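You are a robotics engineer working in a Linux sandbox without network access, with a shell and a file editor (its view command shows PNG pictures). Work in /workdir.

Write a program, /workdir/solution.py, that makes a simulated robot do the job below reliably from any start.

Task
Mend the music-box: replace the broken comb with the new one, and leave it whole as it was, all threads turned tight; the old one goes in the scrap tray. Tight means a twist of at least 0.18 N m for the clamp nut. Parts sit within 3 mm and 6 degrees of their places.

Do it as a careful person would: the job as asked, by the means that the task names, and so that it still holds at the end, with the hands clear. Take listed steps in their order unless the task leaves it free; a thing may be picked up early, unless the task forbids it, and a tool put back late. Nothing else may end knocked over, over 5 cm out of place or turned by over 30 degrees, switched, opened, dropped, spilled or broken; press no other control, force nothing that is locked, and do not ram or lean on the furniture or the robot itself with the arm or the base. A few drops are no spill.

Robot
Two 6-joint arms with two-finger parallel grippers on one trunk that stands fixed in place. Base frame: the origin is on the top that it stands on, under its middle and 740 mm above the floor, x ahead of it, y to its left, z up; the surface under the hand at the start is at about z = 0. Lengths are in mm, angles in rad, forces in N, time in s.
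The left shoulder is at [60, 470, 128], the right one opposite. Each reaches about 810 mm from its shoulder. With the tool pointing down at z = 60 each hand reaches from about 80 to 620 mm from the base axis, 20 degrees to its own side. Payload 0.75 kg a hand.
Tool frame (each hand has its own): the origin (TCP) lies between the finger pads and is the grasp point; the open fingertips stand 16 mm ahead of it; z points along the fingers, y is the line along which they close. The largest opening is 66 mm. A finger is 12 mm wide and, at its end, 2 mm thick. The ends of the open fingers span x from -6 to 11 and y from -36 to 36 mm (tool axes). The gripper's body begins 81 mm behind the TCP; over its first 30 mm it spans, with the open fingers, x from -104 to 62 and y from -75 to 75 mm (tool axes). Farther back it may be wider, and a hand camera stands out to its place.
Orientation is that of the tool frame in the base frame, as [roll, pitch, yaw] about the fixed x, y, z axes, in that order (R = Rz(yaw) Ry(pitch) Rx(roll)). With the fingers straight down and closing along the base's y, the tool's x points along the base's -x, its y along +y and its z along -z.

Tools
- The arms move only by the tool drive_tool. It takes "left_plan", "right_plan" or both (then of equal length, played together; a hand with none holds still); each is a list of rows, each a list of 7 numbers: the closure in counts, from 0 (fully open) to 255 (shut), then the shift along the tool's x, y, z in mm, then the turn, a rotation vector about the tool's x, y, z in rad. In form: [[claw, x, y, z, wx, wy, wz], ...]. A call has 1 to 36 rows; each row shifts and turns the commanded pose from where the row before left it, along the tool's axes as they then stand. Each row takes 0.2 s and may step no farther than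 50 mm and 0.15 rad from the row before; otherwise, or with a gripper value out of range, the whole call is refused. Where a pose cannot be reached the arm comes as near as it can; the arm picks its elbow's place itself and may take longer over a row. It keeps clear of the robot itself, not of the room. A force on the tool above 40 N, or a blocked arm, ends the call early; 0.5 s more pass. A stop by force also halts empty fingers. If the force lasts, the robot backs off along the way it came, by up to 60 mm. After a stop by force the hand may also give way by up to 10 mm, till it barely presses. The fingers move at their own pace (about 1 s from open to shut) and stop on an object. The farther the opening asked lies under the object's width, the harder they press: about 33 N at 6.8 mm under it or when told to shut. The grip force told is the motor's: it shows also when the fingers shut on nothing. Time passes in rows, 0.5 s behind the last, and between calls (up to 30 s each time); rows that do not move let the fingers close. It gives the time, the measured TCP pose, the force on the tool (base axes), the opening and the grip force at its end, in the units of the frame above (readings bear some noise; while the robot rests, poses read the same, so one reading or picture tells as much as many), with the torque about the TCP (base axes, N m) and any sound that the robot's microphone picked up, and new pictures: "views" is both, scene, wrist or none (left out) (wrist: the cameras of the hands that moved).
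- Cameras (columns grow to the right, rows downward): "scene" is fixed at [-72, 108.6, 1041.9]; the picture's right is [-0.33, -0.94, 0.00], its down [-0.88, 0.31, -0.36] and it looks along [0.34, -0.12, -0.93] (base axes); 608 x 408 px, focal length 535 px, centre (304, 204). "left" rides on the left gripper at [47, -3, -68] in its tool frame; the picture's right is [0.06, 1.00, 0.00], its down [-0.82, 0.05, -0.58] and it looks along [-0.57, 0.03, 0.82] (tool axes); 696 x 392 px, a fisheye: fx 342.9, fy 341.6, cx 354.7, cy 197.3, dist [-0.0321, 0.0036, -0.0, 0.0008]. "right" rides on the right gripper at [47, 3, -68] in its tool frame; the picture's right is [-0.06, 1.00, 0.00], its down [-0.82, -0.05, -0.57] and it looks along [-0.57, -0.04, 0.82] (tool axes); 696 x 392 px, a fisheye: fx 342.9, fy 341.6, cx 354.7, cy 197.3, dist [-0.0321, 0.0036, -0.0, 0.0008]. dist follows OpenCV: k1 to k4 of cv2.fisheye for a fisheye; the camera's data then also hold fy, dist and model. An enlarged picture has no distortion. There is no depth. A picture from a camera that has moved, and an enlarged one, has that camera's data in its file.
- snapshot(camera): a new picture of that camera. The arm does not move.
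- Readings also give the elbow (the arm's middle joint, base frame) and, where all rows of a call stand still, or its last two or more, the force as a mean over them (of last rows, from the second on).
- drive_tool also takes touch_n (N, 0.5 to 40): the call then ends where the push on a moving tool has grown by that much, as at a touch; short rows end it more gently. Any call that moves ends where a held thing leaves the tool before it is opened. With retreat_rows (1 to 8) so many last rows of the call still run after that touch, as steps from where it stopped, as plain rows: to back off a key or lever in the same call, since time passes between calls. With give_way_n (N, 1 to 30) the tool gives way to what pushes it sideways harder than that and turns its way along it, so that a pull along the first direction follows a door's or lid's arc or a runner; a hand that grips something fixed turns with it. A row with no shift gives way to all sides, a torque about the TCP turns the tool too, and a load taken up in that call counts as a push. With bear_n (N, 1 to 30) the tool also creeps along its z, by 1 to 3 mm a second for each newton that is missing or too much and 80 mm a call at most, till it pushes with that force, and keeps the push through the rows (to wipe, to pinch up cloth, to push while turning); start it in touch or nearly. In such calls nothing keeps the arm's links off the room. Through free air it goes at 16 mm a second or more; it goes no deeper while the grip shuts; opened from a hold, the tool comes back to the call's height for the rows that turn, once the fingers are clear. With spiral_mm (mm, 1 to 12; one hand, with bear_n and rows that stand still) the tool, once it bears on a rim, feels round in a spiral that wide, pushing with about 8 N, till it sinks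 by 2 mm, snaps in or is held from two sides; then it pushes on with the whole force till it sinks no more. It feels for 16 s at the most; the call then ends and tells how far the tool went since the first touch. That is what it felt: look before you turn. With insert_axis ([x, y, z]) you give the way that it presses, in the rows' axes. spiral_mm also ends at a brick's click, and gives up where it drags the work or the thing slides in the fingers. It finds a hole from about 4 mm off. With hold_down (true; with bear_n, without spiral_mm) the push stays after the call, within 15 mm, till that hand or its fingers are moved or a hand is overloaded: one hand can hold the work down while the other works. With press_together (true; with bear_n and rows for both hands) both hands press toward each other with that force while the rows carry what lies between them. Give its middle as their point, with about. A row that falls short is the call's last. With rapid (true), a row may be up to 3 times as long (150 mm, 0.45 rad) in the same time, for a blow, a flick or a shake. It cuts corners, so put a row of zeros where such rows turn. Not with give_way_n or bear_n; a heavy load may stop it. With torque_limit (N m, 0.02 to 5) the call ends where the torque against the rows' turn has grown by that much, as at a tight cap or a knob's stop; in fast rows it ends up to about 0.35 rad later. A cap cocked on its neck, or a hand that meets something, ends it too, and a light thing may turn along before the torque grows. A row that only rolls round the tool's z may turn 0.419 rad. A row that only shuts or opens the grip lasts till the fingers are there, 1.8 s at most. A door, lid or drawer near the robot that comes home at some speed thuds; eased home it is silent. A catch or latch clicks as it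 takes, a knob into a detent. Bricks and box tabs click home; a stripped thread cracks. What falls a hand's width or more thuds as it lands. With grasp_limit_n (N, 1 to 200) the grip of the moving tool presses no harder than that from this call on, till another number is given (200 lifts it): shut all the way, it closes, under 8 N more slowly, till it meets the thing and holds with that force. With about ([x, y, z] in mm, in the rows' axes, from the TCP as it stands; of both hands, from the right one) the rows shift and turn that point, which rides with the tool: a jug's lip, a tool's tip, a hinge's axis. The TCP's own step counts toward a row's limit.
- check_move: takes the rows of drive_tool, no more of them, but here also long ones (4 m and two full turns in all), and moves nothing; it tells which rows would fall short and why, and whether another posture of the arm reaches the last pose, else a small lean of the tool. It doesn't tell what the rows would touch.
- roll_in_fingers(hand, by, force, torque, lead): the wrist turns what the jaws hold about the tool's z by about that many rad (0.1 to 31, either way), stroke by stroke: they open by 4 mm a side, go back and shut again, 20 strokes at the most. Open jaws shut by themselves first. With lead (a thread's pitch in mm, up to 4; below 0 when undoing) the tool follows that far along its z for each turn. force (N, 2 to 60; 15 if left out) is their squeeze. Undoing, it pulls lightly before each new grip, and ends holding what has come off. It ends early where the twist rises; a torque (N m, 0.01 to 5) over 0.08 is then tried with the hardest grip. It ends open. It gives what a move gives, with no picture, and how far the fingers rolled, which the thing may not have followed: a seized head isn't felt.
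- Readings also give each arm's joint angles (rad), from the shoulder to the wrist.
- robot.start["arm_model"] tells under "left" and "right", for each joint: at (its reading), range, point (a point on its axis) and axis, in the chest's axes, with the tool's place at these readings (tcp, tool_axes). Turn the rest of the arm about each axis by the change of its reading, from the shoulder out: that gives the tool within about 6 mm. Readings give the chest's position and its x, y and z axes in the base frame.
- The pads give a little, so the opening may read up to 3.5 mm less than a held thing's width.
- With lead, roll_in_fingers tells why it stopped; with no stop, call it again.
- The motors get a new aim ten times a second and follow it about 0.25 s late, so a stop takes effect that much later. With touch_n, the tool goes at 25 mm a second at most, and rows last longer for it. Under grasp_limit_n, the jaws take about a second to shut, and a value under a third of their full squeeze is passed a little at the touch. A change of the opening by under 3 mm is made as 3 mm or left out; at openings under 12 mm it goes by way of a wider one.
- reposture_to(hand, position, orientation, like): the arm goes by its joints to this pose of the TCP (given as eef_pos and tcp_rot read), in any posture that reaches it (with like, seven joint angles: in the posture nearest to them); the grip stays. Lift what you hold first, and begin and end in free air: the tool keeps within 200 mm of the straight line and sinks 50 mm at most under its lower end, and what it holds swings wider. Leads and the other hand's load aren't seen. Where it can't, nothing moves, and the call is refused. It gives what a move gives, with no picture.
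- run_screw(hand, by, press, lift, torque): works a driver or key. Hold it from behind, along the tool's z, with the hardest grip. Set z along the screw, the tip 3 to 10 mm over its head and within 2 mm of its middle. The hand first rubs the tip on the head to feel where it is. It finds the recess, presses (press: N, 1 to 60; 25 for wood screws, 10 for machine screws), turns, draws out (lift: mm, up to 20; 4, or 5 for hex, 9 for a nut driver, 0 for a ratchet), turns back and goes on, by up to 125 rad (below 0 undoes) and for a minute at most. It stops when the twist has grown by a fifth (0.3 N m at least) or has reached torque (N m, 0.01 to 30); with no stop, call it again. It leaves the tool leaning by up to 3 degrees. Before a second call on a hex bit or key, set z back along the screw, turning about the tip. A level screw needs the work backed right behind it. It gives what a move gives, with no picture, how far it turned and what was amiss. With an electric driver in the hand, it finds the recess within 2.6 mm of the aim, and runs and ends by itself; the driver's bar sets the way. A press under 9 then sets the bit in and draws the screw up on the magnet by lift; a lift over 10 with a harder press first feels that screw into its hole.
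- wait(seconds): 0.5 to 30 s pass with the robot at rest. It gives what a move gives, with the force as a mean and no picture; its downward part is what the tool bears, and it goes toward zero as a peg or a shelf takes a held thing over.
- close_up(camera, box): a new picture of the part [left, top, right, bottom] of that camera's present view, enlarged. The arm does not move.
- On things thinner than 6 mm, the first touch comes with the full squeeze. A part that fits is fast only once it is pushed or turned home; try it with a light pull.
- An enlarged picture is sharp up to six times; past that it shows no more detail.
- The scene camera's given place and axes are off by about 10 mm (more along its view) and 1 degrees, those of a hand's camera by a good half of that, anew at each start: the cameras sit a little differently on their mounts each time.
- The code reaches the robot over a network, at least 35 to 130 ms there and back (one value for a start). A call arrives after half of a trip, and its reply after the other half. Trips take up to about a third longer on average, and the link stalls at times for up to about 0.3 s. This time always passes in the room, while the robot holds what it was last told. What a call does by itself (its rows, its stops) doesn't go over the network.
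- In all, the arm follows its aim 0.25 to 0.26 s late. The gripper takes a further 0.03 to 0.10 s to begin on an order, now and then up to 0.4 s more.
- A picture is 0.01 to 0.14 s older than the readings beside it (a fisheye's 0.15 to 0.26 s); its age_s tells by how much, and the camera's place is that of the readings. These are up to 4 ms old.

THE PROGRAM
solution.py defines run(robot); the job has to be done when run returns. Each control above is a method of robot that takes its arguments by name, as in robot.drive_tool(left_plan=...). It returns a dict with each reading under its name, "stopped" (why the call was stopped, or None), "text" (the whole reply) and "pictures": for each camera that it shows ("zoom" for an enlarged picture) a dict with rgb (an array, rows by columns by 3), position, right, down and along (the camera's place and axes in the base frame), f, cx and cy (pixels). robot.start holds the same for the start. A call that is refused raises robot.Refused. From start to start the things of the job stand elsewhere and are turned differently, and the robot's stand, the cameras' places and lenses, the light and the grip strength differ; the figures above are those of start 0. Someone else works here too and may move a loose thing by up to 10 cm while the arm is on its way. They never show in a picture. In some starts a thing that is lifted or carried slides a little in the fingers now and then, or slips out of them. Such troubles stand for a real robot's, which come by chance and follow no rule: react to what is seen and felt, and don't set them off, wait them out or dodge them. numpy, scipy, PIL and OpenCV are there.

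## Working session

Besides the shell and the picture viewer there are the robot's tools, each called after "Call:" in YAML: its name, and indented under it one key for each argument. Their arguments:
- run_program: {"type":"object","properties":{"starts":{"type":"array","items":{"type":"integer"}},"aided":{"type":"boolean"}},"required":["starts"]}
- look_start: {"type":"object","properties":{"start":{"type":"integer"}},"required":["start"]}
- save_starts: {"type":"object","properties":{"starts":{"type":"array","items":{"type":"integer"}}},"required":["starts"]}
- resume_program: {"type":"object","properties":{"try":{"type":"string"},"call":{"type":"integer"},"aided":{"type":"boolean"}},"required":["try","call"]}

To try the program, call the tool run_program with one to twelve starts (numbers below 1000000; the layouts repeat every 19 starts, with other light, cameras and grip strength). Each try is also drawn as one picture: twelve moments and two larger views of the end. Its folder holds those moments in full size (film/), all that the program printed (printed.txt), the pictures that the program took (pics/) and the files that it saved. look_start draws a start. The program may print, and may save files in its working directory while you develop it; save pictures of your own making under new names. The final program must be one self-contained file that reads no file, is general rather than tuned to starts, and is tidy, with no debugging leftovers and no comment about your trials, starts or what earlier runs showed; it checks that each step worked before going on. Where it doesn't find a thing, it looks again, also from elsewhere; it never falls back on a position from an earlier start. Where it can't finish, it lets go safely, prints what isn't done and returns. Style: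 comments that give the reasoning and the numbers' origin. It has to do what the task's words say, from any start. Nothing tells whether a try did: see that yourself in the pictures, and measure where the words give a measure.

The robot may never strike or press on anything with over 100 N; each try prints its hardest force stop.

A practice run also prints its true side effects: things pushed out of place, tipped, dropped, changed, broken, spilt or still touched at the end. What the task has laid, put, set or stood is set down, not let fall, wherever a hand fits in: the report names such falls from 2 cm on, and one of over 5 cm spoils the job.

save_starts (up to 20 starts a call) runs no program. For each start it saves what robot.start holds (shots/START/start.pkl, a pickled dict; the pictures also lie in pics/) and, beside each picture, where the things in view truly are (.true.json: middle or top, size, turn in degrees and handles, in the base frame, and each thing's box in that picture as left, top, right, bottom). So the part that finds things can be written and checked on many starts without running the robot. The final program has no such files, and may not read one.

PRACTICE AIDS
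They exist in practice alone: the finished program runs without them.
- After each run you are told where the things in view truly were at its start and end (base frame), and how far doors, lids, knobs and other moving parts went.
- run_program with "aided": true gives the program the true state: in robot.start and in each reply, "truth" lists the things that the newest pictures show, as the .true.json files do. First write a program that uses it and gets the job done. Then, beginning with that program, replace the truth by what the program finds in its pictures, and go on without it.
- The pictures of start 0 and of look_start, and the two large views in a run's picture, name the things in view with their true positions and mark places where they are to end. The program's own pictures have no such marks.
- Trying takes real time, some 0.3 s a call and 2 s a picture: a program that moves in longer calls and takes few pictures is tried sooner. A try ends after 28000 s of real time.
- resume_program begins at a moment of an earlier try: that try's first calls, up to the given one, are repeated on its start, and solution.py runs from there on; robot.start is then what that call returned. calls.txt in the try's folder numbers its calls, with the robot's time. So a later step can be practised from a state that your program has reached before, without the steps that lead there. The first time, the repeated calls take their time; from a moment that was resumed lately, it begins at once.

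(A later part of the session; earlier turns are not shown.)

```bash
cd /workdir && wc -l src/*.py dev/*.py && cat src/10_geometry.py src/40_hand.py
```

```text
   81 src/10_geometry.py
  322 src/20_vision.py
  125 src/30_models.py
  193 src/40_hand.py
   98 src/50_sight.py
   12 dev/an3.py
   19 dev/an4.py
   26 dev/ba.py
   15 dev/box0.py
   44 dev/box1.py
   59 dev/box2.py
    8 dev/box3.py
   91 dev/dv.py
   15 dev/e1.py
   18 dev/e2.py
   32 dev/e3.py
   24 dev/e4.py
   40 dev/e5.py
   30 dev/e6.py
   28 dev/e7.py
   66 dev/fing.py
   25 dev/kin.py
   66 dev/lib0.py
   16 dev/mont.py
   30 dev/vis0.py
   23 dev/x1.py
   23 dev/x2.py
   20 dev/x3.py
   20 dev/x4.py
   28 dev/x5.py
   37 dev/x6.py
   15 dev/x7.py
   62 dev/xlib.py
 1711 total
import copy
import functools
import itertools
import math

import cv2
import numpy as np
from scipy.spatial.transform import Rotation


# ---------------------------------------------------------------- geometry
# Poses are 4 x 4 matrices, lengths mm, angles rad.

def pose(rot=None, pos=(0, 0, 0)):
    m = np.eye(4)
    if rot is not None:
        m[:3, :3] = rot
    m[:3, 3] = pos
    return m


def shift(x=0.0, y=0.0, z=0.0):
    return pose(pos=(x, y, z))


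def turn(vector):
    return cv2.Rodrigues(np.asarray(vector, float))[0]


def turn_vector(rot):
    return Rotation.from_matrix(rot[:3, :3]).as_rotvec()


def twist(v):
    """The pose that shifts by v[:3] and turns by the rotation vector v[3:]."""
    return pose(turn(v[3:]), v[:3])


def as_twist(m):
    return np.r_[m[:3, 3], turn_vector(m)]


def flat(x, y, heading, z=0.0):
    return twist([x, y, z, 0, 0, heading])


def inverse(m):
    return pose(m[:3, :3].T, -m[:3, :3].T @ m[:3, 3])


def apply(m, points):
    return np.asarray(points, float) @ m[:3, :3].T + m[:3, 3]


def heading_of(m):
    return math.atan2(m[1, 0], m[0, 0])


def tilt_of(m):
    return math.acos(np.clip(m[2, 2], -1, 1))


def wrap(angle):
    return (angle + math.pi) % (2 * math.pi) - math.pi


def unit(v):
    v = np.asarray(v, float)
    return v / (np.linalg.norm(v, axis=-1, keepdims=True) + 1e-12)


def levelling(m):
    """The smallest turn that sets a pose's z upright."""
    axis = np.cross(m[:3, 2], [0, 0, 1])
    return turn(unit(axis) * tilt_of(m))


def downward(pos, heading):
    """A tool pose with the fingers straight down and the tool's x (the camera's side) at that heading."""
    c, s = math.cos(heading), math.sin(heading)
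    return pose([[c, s, 0], [s, -c, 0], [0, 0, -1]], pos)


# ---------------------------------------------------------------- the arms

OPENING = 66.0
ROLL_LIMIT = 3.05
# The readings list seven joints, of which the third is a blank.
JOINTS = [0, 1, 3, 4, 5, 6]
# The joints stick within 5 to 14 mrad of their aim, the last one has play besides. Those that stand still while the
# hand goes down are shaken loose before a fine move, by these shares of a swing that dies away.
SHAKE = np.array([0.8, 0, 0, 1, 0, 1.7])


class Hand:
    """An arm with its gripper and camera. It takes and gives true poses, and allows for the readings' error."""

    def __init__(self, robot, side, readings):
        self.robot, self.side, self.readings = robot, side, readings
        self.sign = 1 if side == 'left' else -1
        arm = readings['arm_model'][side]
        chest = pose(np.transpose(readings['chest axes']), readings['chest position'])
        self.joint_zero = np.array(arm['at'])[JOINTS]
        self.joint_points = apply(chest, arm['point'])[JOINTS]
        self.joint_axes = unit(np.array(arm['axis']) @ chest[:3, :3].T)[JOINTS]
        self.shoulder = self.joint_points[0, :2]
        # The camera's place on the gripper as the robot's description gives it; calibrate() refines it.
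        s = self.sign
        axes = np.column_stack([[0.06 * s, 0.9982, 0], [-0.817, 0.049 * s, -0.5745], [-0.5735, 0.035 * s, 0.8185]])
        self.mount = pose(Rotation.from_matrix(axes).as_matrix(), [47, -2.8 * s, -68.1])
        self.error_turn, self.error_shift = np.eye(3), np.zeros(3)
        self.claw = 255 * (1 - self.gap / OPENING)
        self.anchored_at, self.calibrated = None, False

    def reading(self, name):
        return np.array(self.readings[f'{self.side}_{name}'])

    @property
    def gap(self):
        return float(self.reading('finger_gap'))

    @property
    def read(self):
        return pose(Rotation.from_euler('xyz', self.reading('tcp_rot')).as_matrix(), self.reading('eef_pos'))

    def bearing(self, point):
        away = np.asarray(point)[:2] - self.shoulder
        return math.atan2(away[1], away[0])

    def distance(self, point):
        return np.linalg.norm(np.asarray(point)[:2] - self.shoulder)

    def error_at(self, point):
        """The readings' error sits mostly in the wrist, so it swings round the shoulder with the arm."""
        swing = turn([0, 0, self.bearing(point)])
        return swing @ self.error_turn @ swing.T, swing @ self.error_shift

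    @property
    def tool(self):
        read = self.read
        rot, pos = self.error_at(read[:3, 3])
        return pose(rot @ read[:3, :3], read[:3, 3] + pos)

    place = tool

    def as_read(self, target):
        point = target[:3, 3]
        for _ in range(3):
            rot, pos = self.error_at(point)
            point = target[:3, 3] - pos
        return pose(rot.T @ target[:3, :3], point)

    def anchor(self, seen, known):
        """Learns the readings' error from a thing that shows at one pose and is known to be at another."""
        true, read = known @ inverse(seen) @ self.tool, self.read
        swing = turn([0, 0, self.bearing(read[:3, 3])])
        self.error_turn = swing.T @ true[:3, :3] @ read[:3, :3].T @ swing
        self.error_shift = swing.T @ (true[:3, 3] - read[:3, 3])
        self.anchored_at = read

    def doubt(self):
        """How far the tool may be from where it is thought to be (mm, rad): this grows with the way since the last anchor."""
        if self.anchored_at is None:
            return 12.0, 0.06
        way = as_twist(inverse(self.anchored_at) @ self.read)
        way = np.linalg.norm(way[:3]) + 60 * np.linalg.norm(way[3:])
        return min(0.8 + 0.04 * way, 8.0), min(0.008 + 0.00015 * way, 0.035)

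    def roll_for(self, target):
        """The last joint's angle at a downward pose: 0 with the camera on the shoulder's side."""
        return wrap(heading_of(target) - self.bearing(target[:3, 3]) - math.pi)

    def jacobian(self):
        """How the tool shifts and turns (base axes) with each joint."""
        link, columns = np.eye(4), []
        changes = self.reading('joint angles')[JOINTS] - self.joint_zero
        for point, axis, change in zip(self.joint_points, self.joint_axes, changes):
            along = link[:3, :3] @ axis
            columns.append(np.r_[np.cross(along, self.read[:3, 3] - apply(link, point)), along])
            link = link @ shift(*point) @ pose(turn(axis * change)) @ shift(*-point)
        return np.transpose(columns)

    def call(self, control, **arguments):
        reply = getattr(self.robot, control)(**arguments)
        self.readings.update(reply)
        return reply

    def rows(self, poses, step, turn_step):
        """Rows of drive_tool that lead from the present reading through these poses, also given as read."""
        rows, here = [], self.read
        for there in poses:
            whole = inverse(here) @ there
            rotation = turn_vector(whole)
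            n = max(1, math.ceil(max(np.linalg.norm(whole[:3, 3]) / step, np.linalg.norm(rotation) / turn_step)))
            rows += [[round(self.claw), *map(float, turn(-rotation * k / n) @ whole[:3, 3] / n), *map(float, rotation / n)]
                     for k in range(n)]
            here = there
        return rows

    def drive(self, poses, step=30.0, turn_step=0.12, **options):
        """Goes through poses given as read. Returns why it was stopped, or None."""
        rows = self.rows(poses, step, turn_step)
        for first in range(0, len(rows), 36):
            stopped = self.call('drive_tool', **{f'{self.side}_plan': rows[first:first + 36]}, **options)['stopped']
            if stopped:
                return stopped
        return None

    def move(self, target, **options):
        return self.drive([self.as_read(target)], **options)

    def nudge(self, x=0.0, y=0.0, z=0.0, **options):
        return self.drive([shift(x, y, z) @ self.read], **options)

    def swing(self, target, **options):
        """A long move. The hand rolls the way that keeps its last joint in range."""
        start, end = self.read, self.as_read(target)
        roll = self.roll_for(end) - self.roll_for(start) + wrap(self.bearing(end[:3, 3]) - self.bearing(start[:3, 3]))
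        lean = turn_vector(turn([0, 0, -roll]) @ end[:3, :3] @ start[:3, :3].T)
        n = max(1, math.ceil(abs(roll) / 0.8))
        return self.drive([pose(turn([0, 0, roll * k]) @ turn(lean * k) @ start[:3, :3], (1 - k) * start[:3, 3] + k * end[:3, 3])
                           for k in np.arange(1, n + 1) / n], **options)

    def approach(self, target, gain=1.0):
        """A fine move in free air, good to about half a millimetre: comes down on the target from 16 mm above."""
        end = self.read @ twist(gain * as_twist(inverse(self.read) @ self.as_read(target)))
        shake = self.jacobian() @ SHAKE
        heights = (16, 16, 13, 10, 7.5, 5.5, 4, 2.5, 1.5, 0.5)
        swings = np.geomspace(0.026, 0.007, len(heights)) * (-1) ** np.arange(len(heights))
        path = [pose(turn(a * shake[3:]) @ end[:3, :3], end[:3, 3] + a * shake[:3] + [0, 0, z]) for z, a in zip(heights, swings)]
        return self.drive(path + [end])

    def sink(self, height):
        """Goes straight down to that height of the TCP. The arm trails its aim, so what is left is made up in further steps."""
        for _ in range(4):
            left = self.tool[2, 3] - height
            if left < 0.6:
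                break
            self.nudge(z=-left, step=3)

    def roll(self, angle, rise=0.0, step=0.4, **options):
        """Turns about the fingers' axis, anticlockwise as seen from above."""
        n = max(1, math.ceil(abs(angle) / step))
        rows = [[round(self.claw), 0, 0, -rise / n, 0, 0, -angle / n]] * n
        return self.call('drive_tool', **{f'{self.side}_plan': rows}, **options)['stopped']

    def open_to(self, gap, **options):
        self.claw = 255 * (1 - gap / OPENING)
        self.drive([self.read], **options)

    def look(self):
        """A new picture from the hand's camera, with the fingers masked."""
        view = View(self.call('snapshot', camera=self.side)['pictures'][self.side], self.tool @ self.mount)
        for sign in (-1, 1):
            a, b, c, d, e = view.seen(self.tool, finger_corners(self.gap, sign))
            # From their roots the fingers run on to the picture's side and bottom.
            far = view.picture['cx'] + sign * 400
            view.cover(np.array([a, b, c, d, e, 3 * e - 2 * d, [far, 500], [far, a[1] - 8], a + [sign * 40, -8]]), 3)
        return view

    def calibrate(self):
        """Finds where the camera sits from the outline of the fingers at two openings."""
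        sightings = []
        for gap in (24.0, 50.0):
            self.open_to(gap)
            self.call('wait', seconds=0.5)
            edges = finger_edges(self.gap).moved(inverse(self.mount))
            view = View(self.call('snapshot', camera=self.side)['pictures'][self.side], np.eye(4))
            sightings.append((view, lambda eye, edges=edges: edges))
        # Cameras sit off by about 3 mm across their view, 7 mm along it and a third of a degree.
        starts = search(*sightings[-1], np.eye(4), lattice((12, 12, 21), (1.5, 1.5, 3)), span=5)
        best = max((fit(sightings, np.eye(4), [3, 3, 7] + [0.006] * 3, start=start) for _, start in starts), key=lambda f: f.score)
        if best.share > 0.6:
            self.mount, self.calibrated = self.mount @ inverse(best.place), True
```

```bash
cd /workdir && cat src/20_vision.py src/30_models.py
```

```text
# ---------------------------------------------------------------- pictures and edge fitting

# What changes from the inside of an edge to its outside. Kinds can be combined with |.
LIGHTER, LESS_YELLOW, WARMER, LESS_RED, DARKER, YELLOWER, COOLER, REDDER = (1 << k for k in range(8))
ANY = 255


class Edges:
    """Points on a thing's edges, in its own frame, each with a direction out of the thing across that edge."""

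    def __init__(self, points=(), along=(), out=(), kind=(), weight=()):
        self.points, self.along, self.out = (np.reshape(a, (-1, 3)).astype(float) for a in (points, along, out))
        self.kind = np.array(kind, int)
        self.weight = np.array(weight, float)

    def columns(self):
        return self.points, self.along, self.out, self.kind, self.weight

    def __len__(self):
        return len(self.kind)

    def __add__(self, other):
        return Edges(*(np.concatenate(pair) for pair in zip(self.columns(), other.columns())))

    def __getitem__(self, chosen):
        return Edges(*(column[chosen] for column in self.columns()))

    def moved(self, m, trust=1.0):
        return Edges(apply(m, self.points), self.along @ m[:3, :3].T, self.out @ m[:3, :3].T, self.kind, trust * self.weight)


def line(a, b, out, kind, pitch=4.0, weight=1.0):
    a, b = np.array(a, float), np.array(b, float)
    n = max(1, int(round(np.linalg.norm(b - a) / pitch)))
    part = (np.arange(n)[:, None] + 0.5) / n
    return Edges(a + (b - a) * part, [unit(b - a)] * n, [out] * n, [kind] * n, [weight] * n)


def ring(x, y, z, radius, kind, n=24, weight=1.0):
    angle = np.arange(n) * 2 * math.pi / n
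    out = np.column_stack([np.cos(angle), np.sin(angle), np.zeros(n)])
    return Edges([x, y, z] + radius * out, np.cross([0, 0, 1], out), out, [kind] * n, [weight] * n)


def upright(x, y, z0, z1, radius, eye, kind, pitch=2.0, weight=1.0):
    """The two sides of an upright rod."""
    side = unit([y - eye[1], eye[0] - x, 0])
    return sum((line([x, y, z0] + radius * out, [x, y, z1] + radius * out, out, kind, pitch, weight) for out in (side, -side)), Edges())


def outline(block, eye, kind, pitch=4.0, weight=1.0, rounding=0.0, top=False):
    """The outline of a block (x0, x1, y0, y1, z0, z1) seen from above, or with top the rim of its top face.

    A side that faces the eye ends in its lower edge, any other in its upper one.
    """
    edges = Edges()
    margin = rounding + 1.0
    for axis in (0, 1):
        other = 1 - axis
        for sign, place in ((-1, block[2 * axis]), (1, block[2 * axis + 1])):
            lower = (eye[axis] - place) * sign > 0 and not top
            a, out = np.zeros(3), np.zeros(3)
            out[axis] = sign
            a[axis] = place - sign * rounding
            a[2] = block[4] + rounding if lower else block[5] - rounding
            sight = a - eye
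            sight[other] = 0
            across = unit(out - unit(sight) * (out @ unit(sight)))
            a += rounding * across
            b = a.copy()
            a[other], b[other] = block[2 * other] + margin, block[2 * other + 1] - margin
            edges += line(a, b, across, kind, pitch, weight)
    return edges


def behind(points, eye, blocks):
    """Which points a block hides from the eye (slab test along each line of sight)."""
    hidden = np.zeros(len(points), bool)
    sight = eye - points
    sight = np.where(np.abs(sight) < 1e-9, 1e-9, sight)
    for block in blocks:
        a, b = (np.array(block[0::2]) - points) / sight, (np.array(block[1::2]) - points) / sight
        enter, leave = np.minimum(a, b).max(1), np.maximum(a, b).min(1)
        hidden |= (enter < leave) & (leave > 0.01) & (enter < 1)
    return hidden


def clarity(step, kind):
    """From 0 to 1: how clearly these steps in a picture's layers are those of edges of these kinds."""
    best = np.zeros(step.shape[:-1], np.float32)
    for k in range(8):
        wanted = kind & (1 << k) > 0
        if np.any(wanted):
            best = np.maximum(best, step[..., k % 4] * np.float32(wanted if k < 4 else -1 * wanted))
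    return np.minimum(best, 1)


class View:
    """One picture, with the camera's pose as far as it is known."""

    def __init__(self, picture, camera=None):
        self.picture = picture
        if camera is None:
            axes = np.column_stack([picture['right'], picture['down'], picture['along']])
            camera = pose(Rotation.from_matrix(axes).as_matrix(), picture['position'])
        self.camera = camera
        self.rgb = cv2.GaussianBlur(picture['rgb'].astype(np.float32), (0, 0), 0.7)
        r, g, b = cv2.split(self.rgb)
        total = r + g + b + 30
        # One layer for each kind of edge, scaled so that a step of 1 is a clear one.
        self.layers = cv2.merge([np.log(total) / 0.2, (b - g) / total / 0.08, (r - b) / total / 0.08, (g - r) / total / 0.08])
        self.clear = np.zeros(total.shape, np.uint8)
        self.clear[3:-3, 3:-3] = 1
        if picture.get('model') == 'fisheye':
            # The lens leaves the picture's corners black.
            rows, columns = np.indices(total.shape)
            self.clear[np.hypot(columns - picture['cx'], rows - picture['cy']) > 335] = 0

    def pixels(self, points):
        """Where points in the camera's frame fall in the picture."""
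        c = self.picture
        if c.get('model') == 'fisheye':
            radius = np.hypot(points[..., 0], points[..., 1]) + 1e-9
            angle = np.minimum(np.arctan2(radius, points[..., 2]), 1.5)
            scale = angle * np.polyval([*c['dist'][::-1], 1], angle ** 2) / radius
        else:
            scale = 1 / np.maximum(points[..., 2], 1e-3)
        return np.stack([c['cx'] + c['f'] * scale * points[..., 0],
                         c['cy'] + c.get('fy', c['f']) * scale * points[..., 1]], -1)

    def sights(self, pixels):
        """The lines of sight through pixels, in the camera's frame."""
        c = self.picture
        xy = (np.asarray(pixels, float) - [c['cx'], c['cy']]) / [c['f'], c.get('fy', c['f'])]
        if c.get('model') != 'fisheye':
            return unit(np.concatenate([xy, np.ones_like(xy[..., :1])], -1))
        bent = np.linalg.norm(xy, axis=-1, keepdims=True)
        angle = bent
        for _ in range(8):
            angle = bent / np.polyval([*c['dist'][::-1], 1], angle ** 2)
        return np.concatenate([unit(xy) * np.sin(angle), np.cos(angle)], -1)

    def seen(self, place, points):
        return self.pixels(apply(inverse(self.camera) @ place, points))

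    def eye(self, place):
        return (inverse(place) @ self.camera)[:3, 3]

    @staticmethod
    def sample(image, pixels, nearest=False):
        grid = pixels.reshape(len(pixels), -1, 2).astype(np.float32)
        values = cv2.remap(image, grid, None, cv2.INTER_NEAREST if nearest else cv2.INTER_LINEAR)
        return values.reshape(pixels.shape[:-1] + image.shape[2:])

    def shows(self, pixels):
        return self.sample(self.clear, pixels, nearest=True) > 0

    def cover(self, polygon, margin):
        """Marks a part of the picture as hidden."""
        corners = [np.round(np.clip(polygon, -3000, 3000)).astype(np.int32)]
        cv2.fillPoly(self.clear, corners, 0)
        cv2.polylines(self.clear, corners, True, 0, 2 * margin + 1)

    def without(self, place, blocks):
        """The same view with a thing's blocks marked as hidden."""
        view = copy.copy(self)
        view.clear = self.clear.copy()
        for block in blocks:
            # The fisheye bends straight edges, so a long block is covered piece by piece.
            cuts = np.linspace(block[0], block[1], 5)
            for piece in zip(cuts, cuts[1:]):
                corners = self.seen(place, list(itertools.product(piece, block[2:4], block[4:])))
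                view.cover(cv2.convexHull(corners.astype(np.float32))[:, 0], 4)
        return view

    def visible(self, place, model):
        edges = model(self.eye(place))
        return edges[self.shows(self.seen(place, edges.points))] if len(edges) else edges

    def trace(self, place, edges):
        """The edge points' pixels and the outward normals there."""
        at = self.seen(place, edges.points)
        along = unit(self.seen(place, edges.points + 0.1 * edges.along) - at)
        normal = np.stack([-along[:, 1], along[:, 0]], -1)
        outward = self.seen(place, edges.points + 0.1 * edges.out) - at
        return at, normal * np.sign((normal * outward).sum(-1, keepdims=True))

    def contrast(self, at, normal, kind, span):
        step = self.sample(self.layers, at + span * normal) - self.sample(self.layers, at - span * normal)
        return clarity(step, np.reshape(kind, (-1,) + (1,) * (at.ndim - 2)))

    def find_edges(self, at, normal, kind, reach):
        """How far along its normal each point's edge lies (px), and whether one was found."""
        offsets = np.arange(-reach - 1, reach + 1.01, 0.5)
        grid = at[:, None] + offsets[None, :, None] * normal[:, None]
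        normals = normal[:, None]
        slope = np.linalg.norm(self.sample(self.rgb, grid + 0.75 * normals) - self.sample(self.rgb, grid - 0.75 * normals), axis=-1)
        peak = np.zeros_like(slope, bool)
        peak[:, 2:-2] = (slope[:, 2:-2] >= slope[:, 1:-3]) & (slope[:, 2:-2] > slope[:, 3:-1])
        # A slope of 7 grey levels stands out of the grain; among clear edges the nearer one is preferred.
        worth = self.contrast(grid, normals, kind, 2.0) * peak * (slope > 7) * self.shows(grid)
        best = (worth * slope ** 0.5 * np.exp(-0.5 * (offsets / reach) ** 2)).argmax(1).clip(2, len(offsets) - 3)
        rows = np.arange(len(at))
        before, here, after = (slope[rows, best + k] for k in (-1, 0, 1))
        fine = np.clip(0.25 * (before - after) / np.minimum(before - 2 * here + after, -1e-6), -0.3, 0.3)
        return offsets[best] + fine, worth[rows, best] > 0.35


class Fit:
    """A thing's pose as fitted to pictures; share is the part of its visible edge points that were found."""

    def __init__(self, place, share=0.0, count=0, spread=(math.inf,) * 6):
        self.place, self.share, self.count, self.spread = place, share, count, np.array(spread)

    @property
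    def score(self):
        """The share, marked down where little of the thing is in view."""
        return self.share * self.count / (self.count + 12)


def fit(sightings, guess, doubt, reaches=(6, 4, 3, 2, 1.5), start=None, pivot=(0, 0, 0)):
    """Fits a thing's edges to pictures by reweighted least squares, looking ever less far (px) for them.

    sightings are pairs of a view and a model; model(eye) gives the edges seen from that point. doubt is how far
    the guess may be off: shifts along the thing's own axes, and turns about them at the pivot.
    """
    doubt = np.array(doubt, float)
    nudges = np.diag([0.01] * 3 + [1e-4] * 3)
    place = guess if start is None else start
    there = shift(*pivot)
    back = inverse(there)
    for reach in reaches:
        rows = []
        for view, model in sightings:
            edges = view.visible(place, model)
            if len(edges):
                at, normal = view.trace(place, edges)
                slopes = [((view.seen(place @ there @ twist(n) @ back, edges.points) - at) * normal).sum(1) / n.sum() for n in nudges]
                rows.append(np.column_stack([*view.find_edges(at, normal, edges.kind, reach), edges.weight, *slopes]))
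        if sum(map(len, rows)) < 8:
            return Fit(place)
        rows = np.concatenate(rows)
        offset, found, worth, slopes = rows[:, 0], rows[:, 1], rows[:, 2], rows[:, 3:]
        away = as_twist(inverse(guess @ there) @ place @ there)
        miss = offset
        for _ in range(5):
            # An edge point is good to about 0.7 px; one that lies far off the others belongs to something else.
            weight = worth * found / (1 + (miss / (0.35 * reach)) ** 2) ** 2 / 0.7 ** 2
            normal_matrix = slopes.T @ (weight[:, None] * slopes) + np.diag(doubt ** -2)
            step = np.linalg.solve(normal_matrix, slopes.T @ (weight * offset) - away / doubt ** 2)
            miss = offset - slopes @ step
        place = place @ there @ twist(step) @ back
    good = found * (np.abs(miss) < 1.0)
    return Fit(place, worth @ good / worth.sum(), int(good.sum()), np.sqrt(np.diag(np.linalg.inv(normal_matrix))))


def search(view, model, guess, shifts, span, most=3):
    """The likeliest places of a thing, best first, among these shifts of the guess along its own axes."""
    edges = model(view.eye(guess))
    normal = view.trace(guess, edges)[1]
    at = view.seen(guess, edges.points[:, None] + shifts[None])
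    weight = view.shows(at) * edges.weight[:, None]
    score = (view.contrast(at, normal[:, None], edges.kind, span) * weight).sum(0) / (weight.sum(0) + 20)
    best = []
    for _ in range(most):
        k = score.argmax()
        best.append((score[k], guess @ shift(*shifts[k])))
        score[np.linalg.norm(shifts - shifts[k], axis=1) < 4] = -1
    return best


def lattice(reach, step):
    """All shifts within these reaches along x, y and z, at these steps."""
    axes = [np.arange(-(r // s), r // s + 1) * s for r, s in zip(reach, step)]
    return np.stack(np.meshgrid(*axes), -1).reshape(-1, 3)


def scan(view, model, centre, reach, headings, step, most=4):
    """The likeliest level places of a thing within reach of a point, at these headings, best first.

    The picture is redrawn as seen from above, once for each height at which the thing has edges. Moving the thing
    is then the same as sliding these maps.
    """
    eye = view.camera[:3, 3]
    turns = [flat(*centre[:2], heading, centre[2]) for heading in headings]
    outlines = [model(apply(inverse(place), eye)).moved(pose(place[:3, :3])) for place in turns]
    outlines = [edges[::len(edges) // 200 + 1] for edges in outlines]
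    inner = np.ceil(np.broadcast_to(reach, 2) / step).astype(int)
    rim = int(max(np.abs(edges.points[:, :2]).max() for edges in outlines) / step) + 1
    xs, ys = np.meshgrid(*(centre[k] + step * np.arange(-inner[k] - rim, inner[k] + rim + 1) for k in (0, 1)), indexing='ij')

    @functools.cache
    def redrawn(height):
        pixels = view.seen(np.eye(4), np.stack([xs, ys, np.full_like(xs, centre[2] + height)], -1))
        return view.sample(view.layers, pixels), cv2.erode(view.shows(pixels).astype(np.float32), np.ones((3, 3)))

    @functools.cache
    def edge_map(height, way, kind):
        layers, shown = redrawn(height)
        return clarity(np.roll(layers, (-way[0], -way[1]), (0, 1)) - np.roll(layers, way, (0, 1)), kind) * shown

    found = []
    for place, edges in zip(turns, outlines):
        total, weights = np.zeros((2, *(2 * inner + 1)), np.float32)
        cells = np.round(edges.points[:, :2] / step).astype(int) + rim
        ways = np.round(1.6 * unit(edges.out[:, :2])).astype(int)
        for (i, j), z, way, kind, weight in zip(cells, np.round(edges.points[:, 2] / 4) * 4, ways, edges.kind, edges.weight):
            window = np.s_[i:i + total.shape[0], j:j + total.shape[1]]
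            total += weight * edge_map(z, tuple(way), kind)[window]
            weights += weight * redrawn(z)[1][window]
        # A thing that is mostly out of sight counts for less.
        score = total / (0.8 * weights + 0.2 * edges.weight.sum())
        peaks = np.argwhere(score == cv2.dilate(score, np.ones((7, 7))))
        for cell in peaks[np.argsort(-score[tuple(peaks.T)])[:most]]:
            found.append((score[tuple(cell)], shift(*(cell - inner) * step) @ place))
    best = []
    for score, place in sorted(found, key=lambda f: -f[0]):
        if len(best) < most and all(np.linalg.norm(as_twist(inverse(other) @ place) / np.repeat([4 * step, 0.2], 3)) > 1 for _, other in best):
            best.append((score, place))
    return best


# ---------------------------------------------------------------- shapes
# Sizes were measured in enlarged pictures. Each thing's frame has its origin under its middle and x along its length.
# On the box, y points from the studs to the cylinder. A block is (x0, x1, y0, y1, z0, z1).

WOOD = (-149.3, 149.3, -79.3, 79.3, 0.4, 21.2)
PLATE = (-134.3, 134.3, -67.0, 67.0, 22.0, 26.2)
BED = (-61.8, 61.8, -48.9, -22.3, 26.2, 42.0)
WORKS = [(-116, 73, 17, 64, 27, 70), (-126, 120, 31, 53, 27, 62), (88, 126, 32, 52, 62, 82)]
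SCREW_X, SCREW_Y, SCREW_TOP = 125.8, 58.1, 29.0
STUD_X, STUD_Y, STUD_TOP, STUD_RADIUS, STUD_TIP = 42.0, -36.0, 68.0, 3.0, 2.0
HOLE_RADIUS, COMB_HOLE_Y = 3.8, -21.0
TRAY = (-90.0, 90.0, -65.0, 65.0, 0.0, 25.0)
BAR = (-60.0, 60.0, -11.0, 11.0, 0.0, 7.8)
NUT_RADIUS, NUT_HEIGHT, NUT_HOLE = 13.1, 14.0, 3.16
NUT = (-11.0, 11.0, -11.0, 11.0, 0.0, NUT_HEIGHT)
COMB_BACK = (-60.0, 60.0, -34.0, -8.0, 0.0, 10.0)
COMB_TEETH = (-58.0, 58.0, -12.0, 34.0, 7.0, 10.0)

# Where the parts belong on the box.
COMB_SEAT = shift(0, -15, 42)
BAR_SEAT = shift(0, STUD_Y, 52)
NUT_SEATS = {end: shift(end * STUD_X, STUD_Y, 60) for end in (-1, 1)}

# A finger's outline as its camera sees it, from the front of its root round the tip to the back of its root.
# Tool frame, y counted from the finger's inner face.
FINGER = np.array([[15.3, 18.1, -20], [8.4, 1.45, 16], [8.4, -0.1, 16], [-1.5, -0.1, 16], [-14.2, 3.4, -18]])
TIP = 16.0


def finger_corners(gap, sign):
    return (FINGER + [0, gap / 2, 0]) * [1, sign, 1]


def finger_edges(gap):
    edges = Edges()
    for sign in (-1, 1):
        a, b, c, d, e = finger_corners(gap, sign)
        edges += line(a, b, [1, sign, 0], LIGHTER, 3) + line(b, c, [1, 0, 1], LIGHTER)
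        edges += line(c, d, [0, -sign, 0], LIGHTER, 1.7) + line(d, e, [0, -sign, 0], LIGHTER, 2)
    return edges


def shrunk(block, by):
    return np.array(block) + np.tile([by, -by], 3)


def box_edges(eye):
    edges = outline(WOOD, eye, LIGHTER, 6, rounding=3.7) + outline(PLATE, eye, LESS_YELLOW, 6) + outline(BED, eye, WARMER)
    for end in (-1, 1):
        edges += ring(end * SCREW_X, -SCREW_Y, SCREW_TOP, 1.6, LIGHTER, 8) + ring(end * SCREW_X, SCREW_Y, SCREW_TOP, 1.6, LIGHTER, 8)
        edges += upright(end * STUD_X, STUD_Y, BED[5] + 1, STUD_TOP - 1.5, STUD_RADIUS, eye, ANY)
        edges += ring(end * STUD_X, STUD_Y, STUD_TOP, STUD_TIP, ANY, 8)
    return edges


def comb_edges(kind, eye):
    """The rim of the comb's top and its two holes. Its sides mirror what lies around them, so they make no edges."""
    (_, length, rear, step, _, top), (_, span, _, front, _, _) = COMB_BACK, COMB_TEETH
    edges = line([1 - length, rear, top], [length - 1, rear, top], [0, -1, 0], kind, 3)
    edges += line([1 - span, front, top], [span - 1, front, top], [0, 1, 0], kind, 5)
    for end in (-1, 1):
        edges += line([end * length, rear + 1, top], [end * length, step - 1, top], [end, 0, 0], kind, 2)
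        edges += line([end * span, step + 1, top], [end * span, front - 1, top], [end, 0, 0], kind, 4)
        edges += ring(end * STUD_X, COMB_HOLE_Y, top, HOLE_RADIUS, LIGHTER, 14)
    return edges


def bar_edges(eye):
    edges = outline(BAR, eye, LESS_YELLOW | REDDER | DARKER, 3, top=True)
    for end in (-1, 1):
        edges += ring(end * STUD_X, 0, BAR[5], HOLE_RADIUS, LIGHTER, 14)
    return edges


def nut_edges(eye):
    return ring(0, 0, NUT_HEIGHT, NUT_RADIUS, WARMER, 32) + ring(0, 0, NUT_HEIGHT, NUT_HOLE, LIGHTER, 12)


def tray_edges(eye):
    return outline(TRAY, eye, LESS_RED, 6, rounding=1.0)


class Thing:
    """A rigid thing with its edges and its bulk. It stands on the table, or its holder (the box, a hand) carries it."""

    def __init__(self, name, edges, blocks):
        self.name, self.edges, self.blocks = name, edges, blocks
        self.holder, self.local = None, None

    @property
    def place(self):
        return self.local if self.holder is None else self.holder.place @ self.local

    @place.setter
    def place(self, place):
        self.local = place if self.holder is None else inverse(self.holder.place) @ place

    def give(self, holder, local=None):
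        """Passes it to another holder, where it is or at that holder's given spot."""
        place = self.place if local is None else None
        self.holder, self.local = holder, local
        if local is None:
            self.place = place


def model_of(thing, things):
    """A thing's edges with those of the parts on it, less what it and its neighbours hide."""
    root = thing.holder if isinstance(thing.holder, Thing) else thing
    family = [(other, np.eye(4) if other is thing else other.local if other.holder is thing else inverse(thing.place) @ other.place)
              for other in things if root in (other, other.holder)]

    def model(eye):
        edges = thing.edges(eye)
        for part, place in family:
            if part.holder is thing:
                # Parts have play on their studs, so they count for less.
                edges += part.edges(apply(inverse(place), eye)).moved(place, 0.4)
        hidden = np.zeros(len(edges), bool)
        for part, place in family:
            back = inverse(place)
            hidden |= behind(apply(back, edges.points), apply(back, eye), [shrunk(block, 0.8) for block in part.blocks])
        return edges[~hidden]
    return model
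```

```bash
cd /workdir && cat src/50_sight.py dev/xlib.py dev/build.sh dev/cp.sh dev/x7.py
```

```text
# ---------------------------------------------------------------- keeping track of the things

class Trouble(Exception):
    """A step did not work out."""


# The part of the table that the arms serve, as its middle and its reach along x and y.
TABLE_MIDDLE, TABLE_REACH = np.array([300.0, 0.0, 0.0]), (220, 520)
# Right fits find 60 to 95 % of a thing's edges, wrong ones under half.
SURE = 0.55


class World:
    """What is known of the things, and the ways to look at them."""

    def __init__(self, robot):
        readings = dict(robot.start)
        self.left, self.right = self.hands = [Hand(robot, side, readings) for side in ('left', 'right')]
        self.box = Thing('music-box', box_edges, [BED, *WORKS])
        self.tray = Thing('scrap tray', tray_edges, [TRAY])
        self.old = Thing('broken comb', functools.partial(comb_edges, LESS_RED | DARKER), [COMB_BACK, COMB_TEETH])
        self.new = Thing('new comb', functools.partial(comb_edges, WARMER | DARKER), [COMB_BACK, COMB_TEETH])
        self.bar = Thing('clamp bar', bar_edges, [BAR])
        self.nuts = {end: Thing('clamp nut', nut_edges, [NUT]) for end in (-1, 1)}
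        self.things = [self.box, self.tray, self.old, self.new, self.bar, *self.nuts.values()]
        self.old.give(self.box, COMB_SEAT)
        self.bar.give(self.box, BAR_SEAT)
        for end, nut in self.nuts.items():
            nut.give(self.box, NUT_SEATS[end])

    def model(self, thing):
        return model_of(thing, self.things)

    def load(self, hand):
        return next((thing for thing in self.things if thing.holder is hand), None)

    def sweep(self, view, thing, centre, reach, headings, step, doubt):
        """Fits of a thing at the likeliest places in a wide area, best first."""
        sightings = [(view, self.model(thing))]
        starts = scan(*sightings[0], centre, reach, headings, step, most=6)
        return sorted((fit(sightings, start, doubt, (8, 6, 4, 3, 2, 1.5)) for _, start in starts), key=lambda f: -f.score)

    def survey(self, things):
        """Looks for things on the table in the scene camera's picture. What it shows is a hint, some 20 mm off."""
        view = View(self.left.call('snapshot', camera='scene')['pictures']['scene'])
        for thing in things:
            best = self.sweep(view, thing, TABLE_MIDDLE, TABLE_REACH, np.radians(range(0, 360, 6)), 3.0, [20, 20, 8, 0.015, 0.015, 0.1])[0]
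            if best.score > SURE:
                thing.place = flat(*best.place[:2, 3], heading_of(best.place))

    def look(self, hand):
        """A picture from a hand's camera. Measures what the hand holds, and masks it."""
        view = hand.look()
        part = self.load(hand)
        if part is None:
            return view
        sightings, guess = [(view, self.model(part))], part.place
        starts = [guess] + [start for _, start in search(*sightings[0], guess, lattice((6, 2, 6), (1, 1, 1)), span=2, most=2)]
        pivot = apply(inverse(part.local), [0, 0, TIP - 5])
        best = max((fit(sightings, guess, [3, 1.5, 3, 0.015, 0.06, 0.03], (8, 6, 4, 3, 2, 1.5), start, pivot) for start in starts), key=lambda f: f.score)
        self.held_fit = best
        if best.score > 0.4:
            part.place = best.place
        return view.without(part.place, [shrunk(block, -1.5) for block in part.blocks])

    def see(self, hand, thing, view=None):
        """Fits a thing on the table to a hand's picture, first where it is expected and then all round there.

        The thing stands level and on the table, which tells the readings' error in tilt and height.
        """
        view = view or self.look(hand)
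        guess, sightings = thing.place, [(view, self.model(thing))]
        far, askew = hand.doubt()
        best = Fit(guess)
        if hand.anchored_at is not None:
            starts = search(*sightings[0], guess, lattice([2 * far, 2 * far, far], [far / 3] * 3), span=3, most=2)
            pivot = apply(inverse(guess), hand.tool[:3, 3])
            best = max((fit(sightings, guess, [far] * 3 + [askew, askew, askew + 0.01], (8, 6, 4, 3, 2, 1.5), start, pivot)
                        for start in [guess] + [start for _, start in starts]), key=lambda f: f.score)
        if best.score < SURE + 0.1:
            headings = heading_of(guess) + np.radians(range(0, 360, 5))
            best = max(best, self.sweep(view, thing, guess[:3, 3], 130, headings, 3.0, [20, 20, 12, askew, askew, 0.1])[0], key=lambda f: f.score)
        self.last_fit = best
        if best.score < SURE or tilt_of(best.place) > 0.2:
            return False
        rot = levelling(best.place)
        turned = wrap(heading_of(guess) - heading_of(best.place))
        if hand.anchored_at is None and abs(turned) < 0.15:
            # The scene camera's headings are good to a degree or two, better than those of a wrist.
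            rot = turn([0, 0, turned]) @ rot
        tcp = hand.tool[:3, 3]
        known = shift(*tcp) @ pose(rot) @ shift(*-tcp) @ best.place
        known[2, 3] = 0
        hand.anchor(best.place, known)
        thing.place = known
        return True

import pickle,sys
np.set_printoptions(precision=2,suppress=True,linewidth=220)
def things(r):
    d={}
    for t in r.get('truth',[]): d.setdefault(t['name'],[]).append(t)
    return d
def true_place(T,name,k=0):
    t=T[name][k];return flat(t['centre'][0],t['centre'][1],math.radians(t['yaw']),t['foot_top_z'][0])
def six(m): return np.r_[m[:3,3],turn_vector(m)*57.3]
def diff(a,b): return np.r_[a[:3,3]-b[:3,3],turn_vector(a[:3,:3]@b[:3,:3].T)*57.3]
LOG=open('log.txt','w')
def log(*a): print(*a,file=LOG,flush=True)
def say(h,tag,p=log):
    p(f"{tag} t={h.readings['time']} tool={h.tool[:3,3]} F={h.reading('force')} T={h.reading('wrist_torque')} gap={h.gap} gf={h.reading('grasp_force')} stop={h.readings['stopped']}")
META=[]
def dump(): pickle.dump(META,open('meta.pkl','wb'))
def state(w):
    who=lambda x: None if x is None else x.side if isinstance(x,Hand) else 'box'
    return [(who(t.holder),t.local) for t in w.things]
def restore(w,st):
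    for t,(h,l) in zip(w.things,st): t.holder={None:None,'box':w.box,'left':w.left,'right':w.right}[h];t.local=l
class Counted:
    def __init__(s,robot,n=0): s.r=robot;s.n=n;s.start=robot.start;s.Refused=robot.Refused
    def __getattr__(s,k):
        f=getattr(s.r,k)
        def g(**a):
            s.n+=1;r=f(**a)
            extra=[l for l in r['text'].split('\n') if l and not l.startswith(('left_','right_','time','chest','left joints','right joints','Picture','picture'))]
            if k not in('snapshot','close_up') and extra: log('   [%d %s]'%(s.n,k),' | '.join(extra)[:400])
            return r
        return g
def checkpoint(name,w,**extra):
    r=w.left.robot
    d=dict(n=r.n,st={k:v for k,v in w.left.readings.items() if k!='pictures'},hands=[{k:v for k,v in vars(h).items() if k not in('robot','readings')} for h in w.hands],things=state(w),extra=extra)
    pickle.dump(d,open(f'cp_{name}.pkl','wb'));log('CHECKPOINT',name,r.n);dump()
def begin(robot,cls):
    if 'CP' in globals():
        import base64;d=pickle.loads(base64.b64decode(CP));robot=Counted(robot,d['n']);st=d['st'];st.update(robot.start);robot.start=st
        w=cls(robot);restore(w,d['things'])
        for h,v in zip(w.hands,d['hands']):vars(h).update(v)
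        return w,d['extra']
    return cls(Counted(robot)),{}
def tr(h,*names,p=log):
    p('   truth',[(t['name'],t['centre'],t['yaw'],t['tilt']) for t in h.readings.get('truth',[]) if any(n in t['name'] for n in names) and 'centre' in t])
_hlook=Hand.look
def _l(h):
    v=_hlook(h);META.append(dict(n=h.robot.n,side=h.side,pic=v.picture,camera=v.camera,clear=np.packbits(v.clear),tool=h.tool,read=h.read,mount=h.mount,gap=h.gap,truth=h.readings.get('truth'),fits=[]));return v
Hand.look=_l
_wlook=World.look
def _wl(w,h):
    v=_wlook(w,h);META[-1]['things']=state(w);p=w.load(h)
    if p is not None:
        f=w.held_fit;META[-1]['fits'].append((w.things.index(p),f.place,f.score))
        log(f'  #{len(META)-1} held {p.name} {f.score:.2f} n={f.count}',six(pose(turn([math.pi,0,0]))@p.local),'gap',h.gap)
    return v
World.look=_wl
_see=World.see
def _s(w,h,t,*a,**k):
    g=t.place;t0=h.tool;ok=_see(w,h,t,*a,**k);f=w.last_fit;META[-1]['fits'].append((w.things.index(t),f.place,f.score))
    log(f'  #{len(META)-1} see {h.side} {t.name} {ok} {f.score:.2f} n={f.count} d={diff(inverse(f.place)@t0,inverse(g)@t0)} tcp={(inverse(t.place)@h.tool)[:3,3]} sp={f.spread*[1,1,1,57,57,57]}');return ok
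World.see=_s
#!/bin/sh
# build.sh            -> real program;  build.sh dev/xN.py [glob] -> library + experiment
cd /workdir
if [ -z "$1" ]; then cat src/*.py > solution.py; else cat src/*.py dev/xlib.py "$@" > solution.py; fi
python -m py_compile solution.py
#!/bin/sh
# cp.sh runs/NNN/cp_x.pkl : append the checkpoint to solution.py
python - "$1" <<'P'
import sys,base64,pickle
b=open(sys.argv[1],'rb').read();open('/workdir/solution.py','a').write('\nCP=%r\n'%base64.b64encode(b));print('resume at call',pickle.loads(b)['n'])
P
def run(robot):
    w,X=begin(robot,World);L,R=w.hands;out=[]
    for a in w.hands: a.swing(downward([360,470*a.sign,250],math.pi))
    rng=np.random.default_rng(1)
    for h,p in((R,[260,-80,130]),(R,[250,-300,100]),(L,[260,120,130])):
        h.swing(downward([330,-470,250],math.pi)) if h is L and 0 else None
        if h is L: R.swing(downward([360,-470,250],math.pi))
        h.swing(downward(p,math.pi+.8*-h.sign));rec=[]
        def note(dq): rec.append((dq,h.read,np.r_[h.reading('force'),h.reading('wrist_torque')],h.jacobian(),h.reading('joint angles')[JOINTS]))
        note(np.zeros(6));sgn=np.array([1,1,-1,1,1,1])
        seq=[4]*8+[-4]*16+[4]*12+[-2]*14+[2]*14
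        for s in seq:
            dq=sgn*s*1e-3;v=h.jacobian()@dq;e=h.read;h.drive([pose(turn(v[3:])@e[:3,:3],e[:3,3]+v[:3])]);note(dq)
        out.append(rec)
    pickle.dump(out,open('hyst.pkl','wb'))
```

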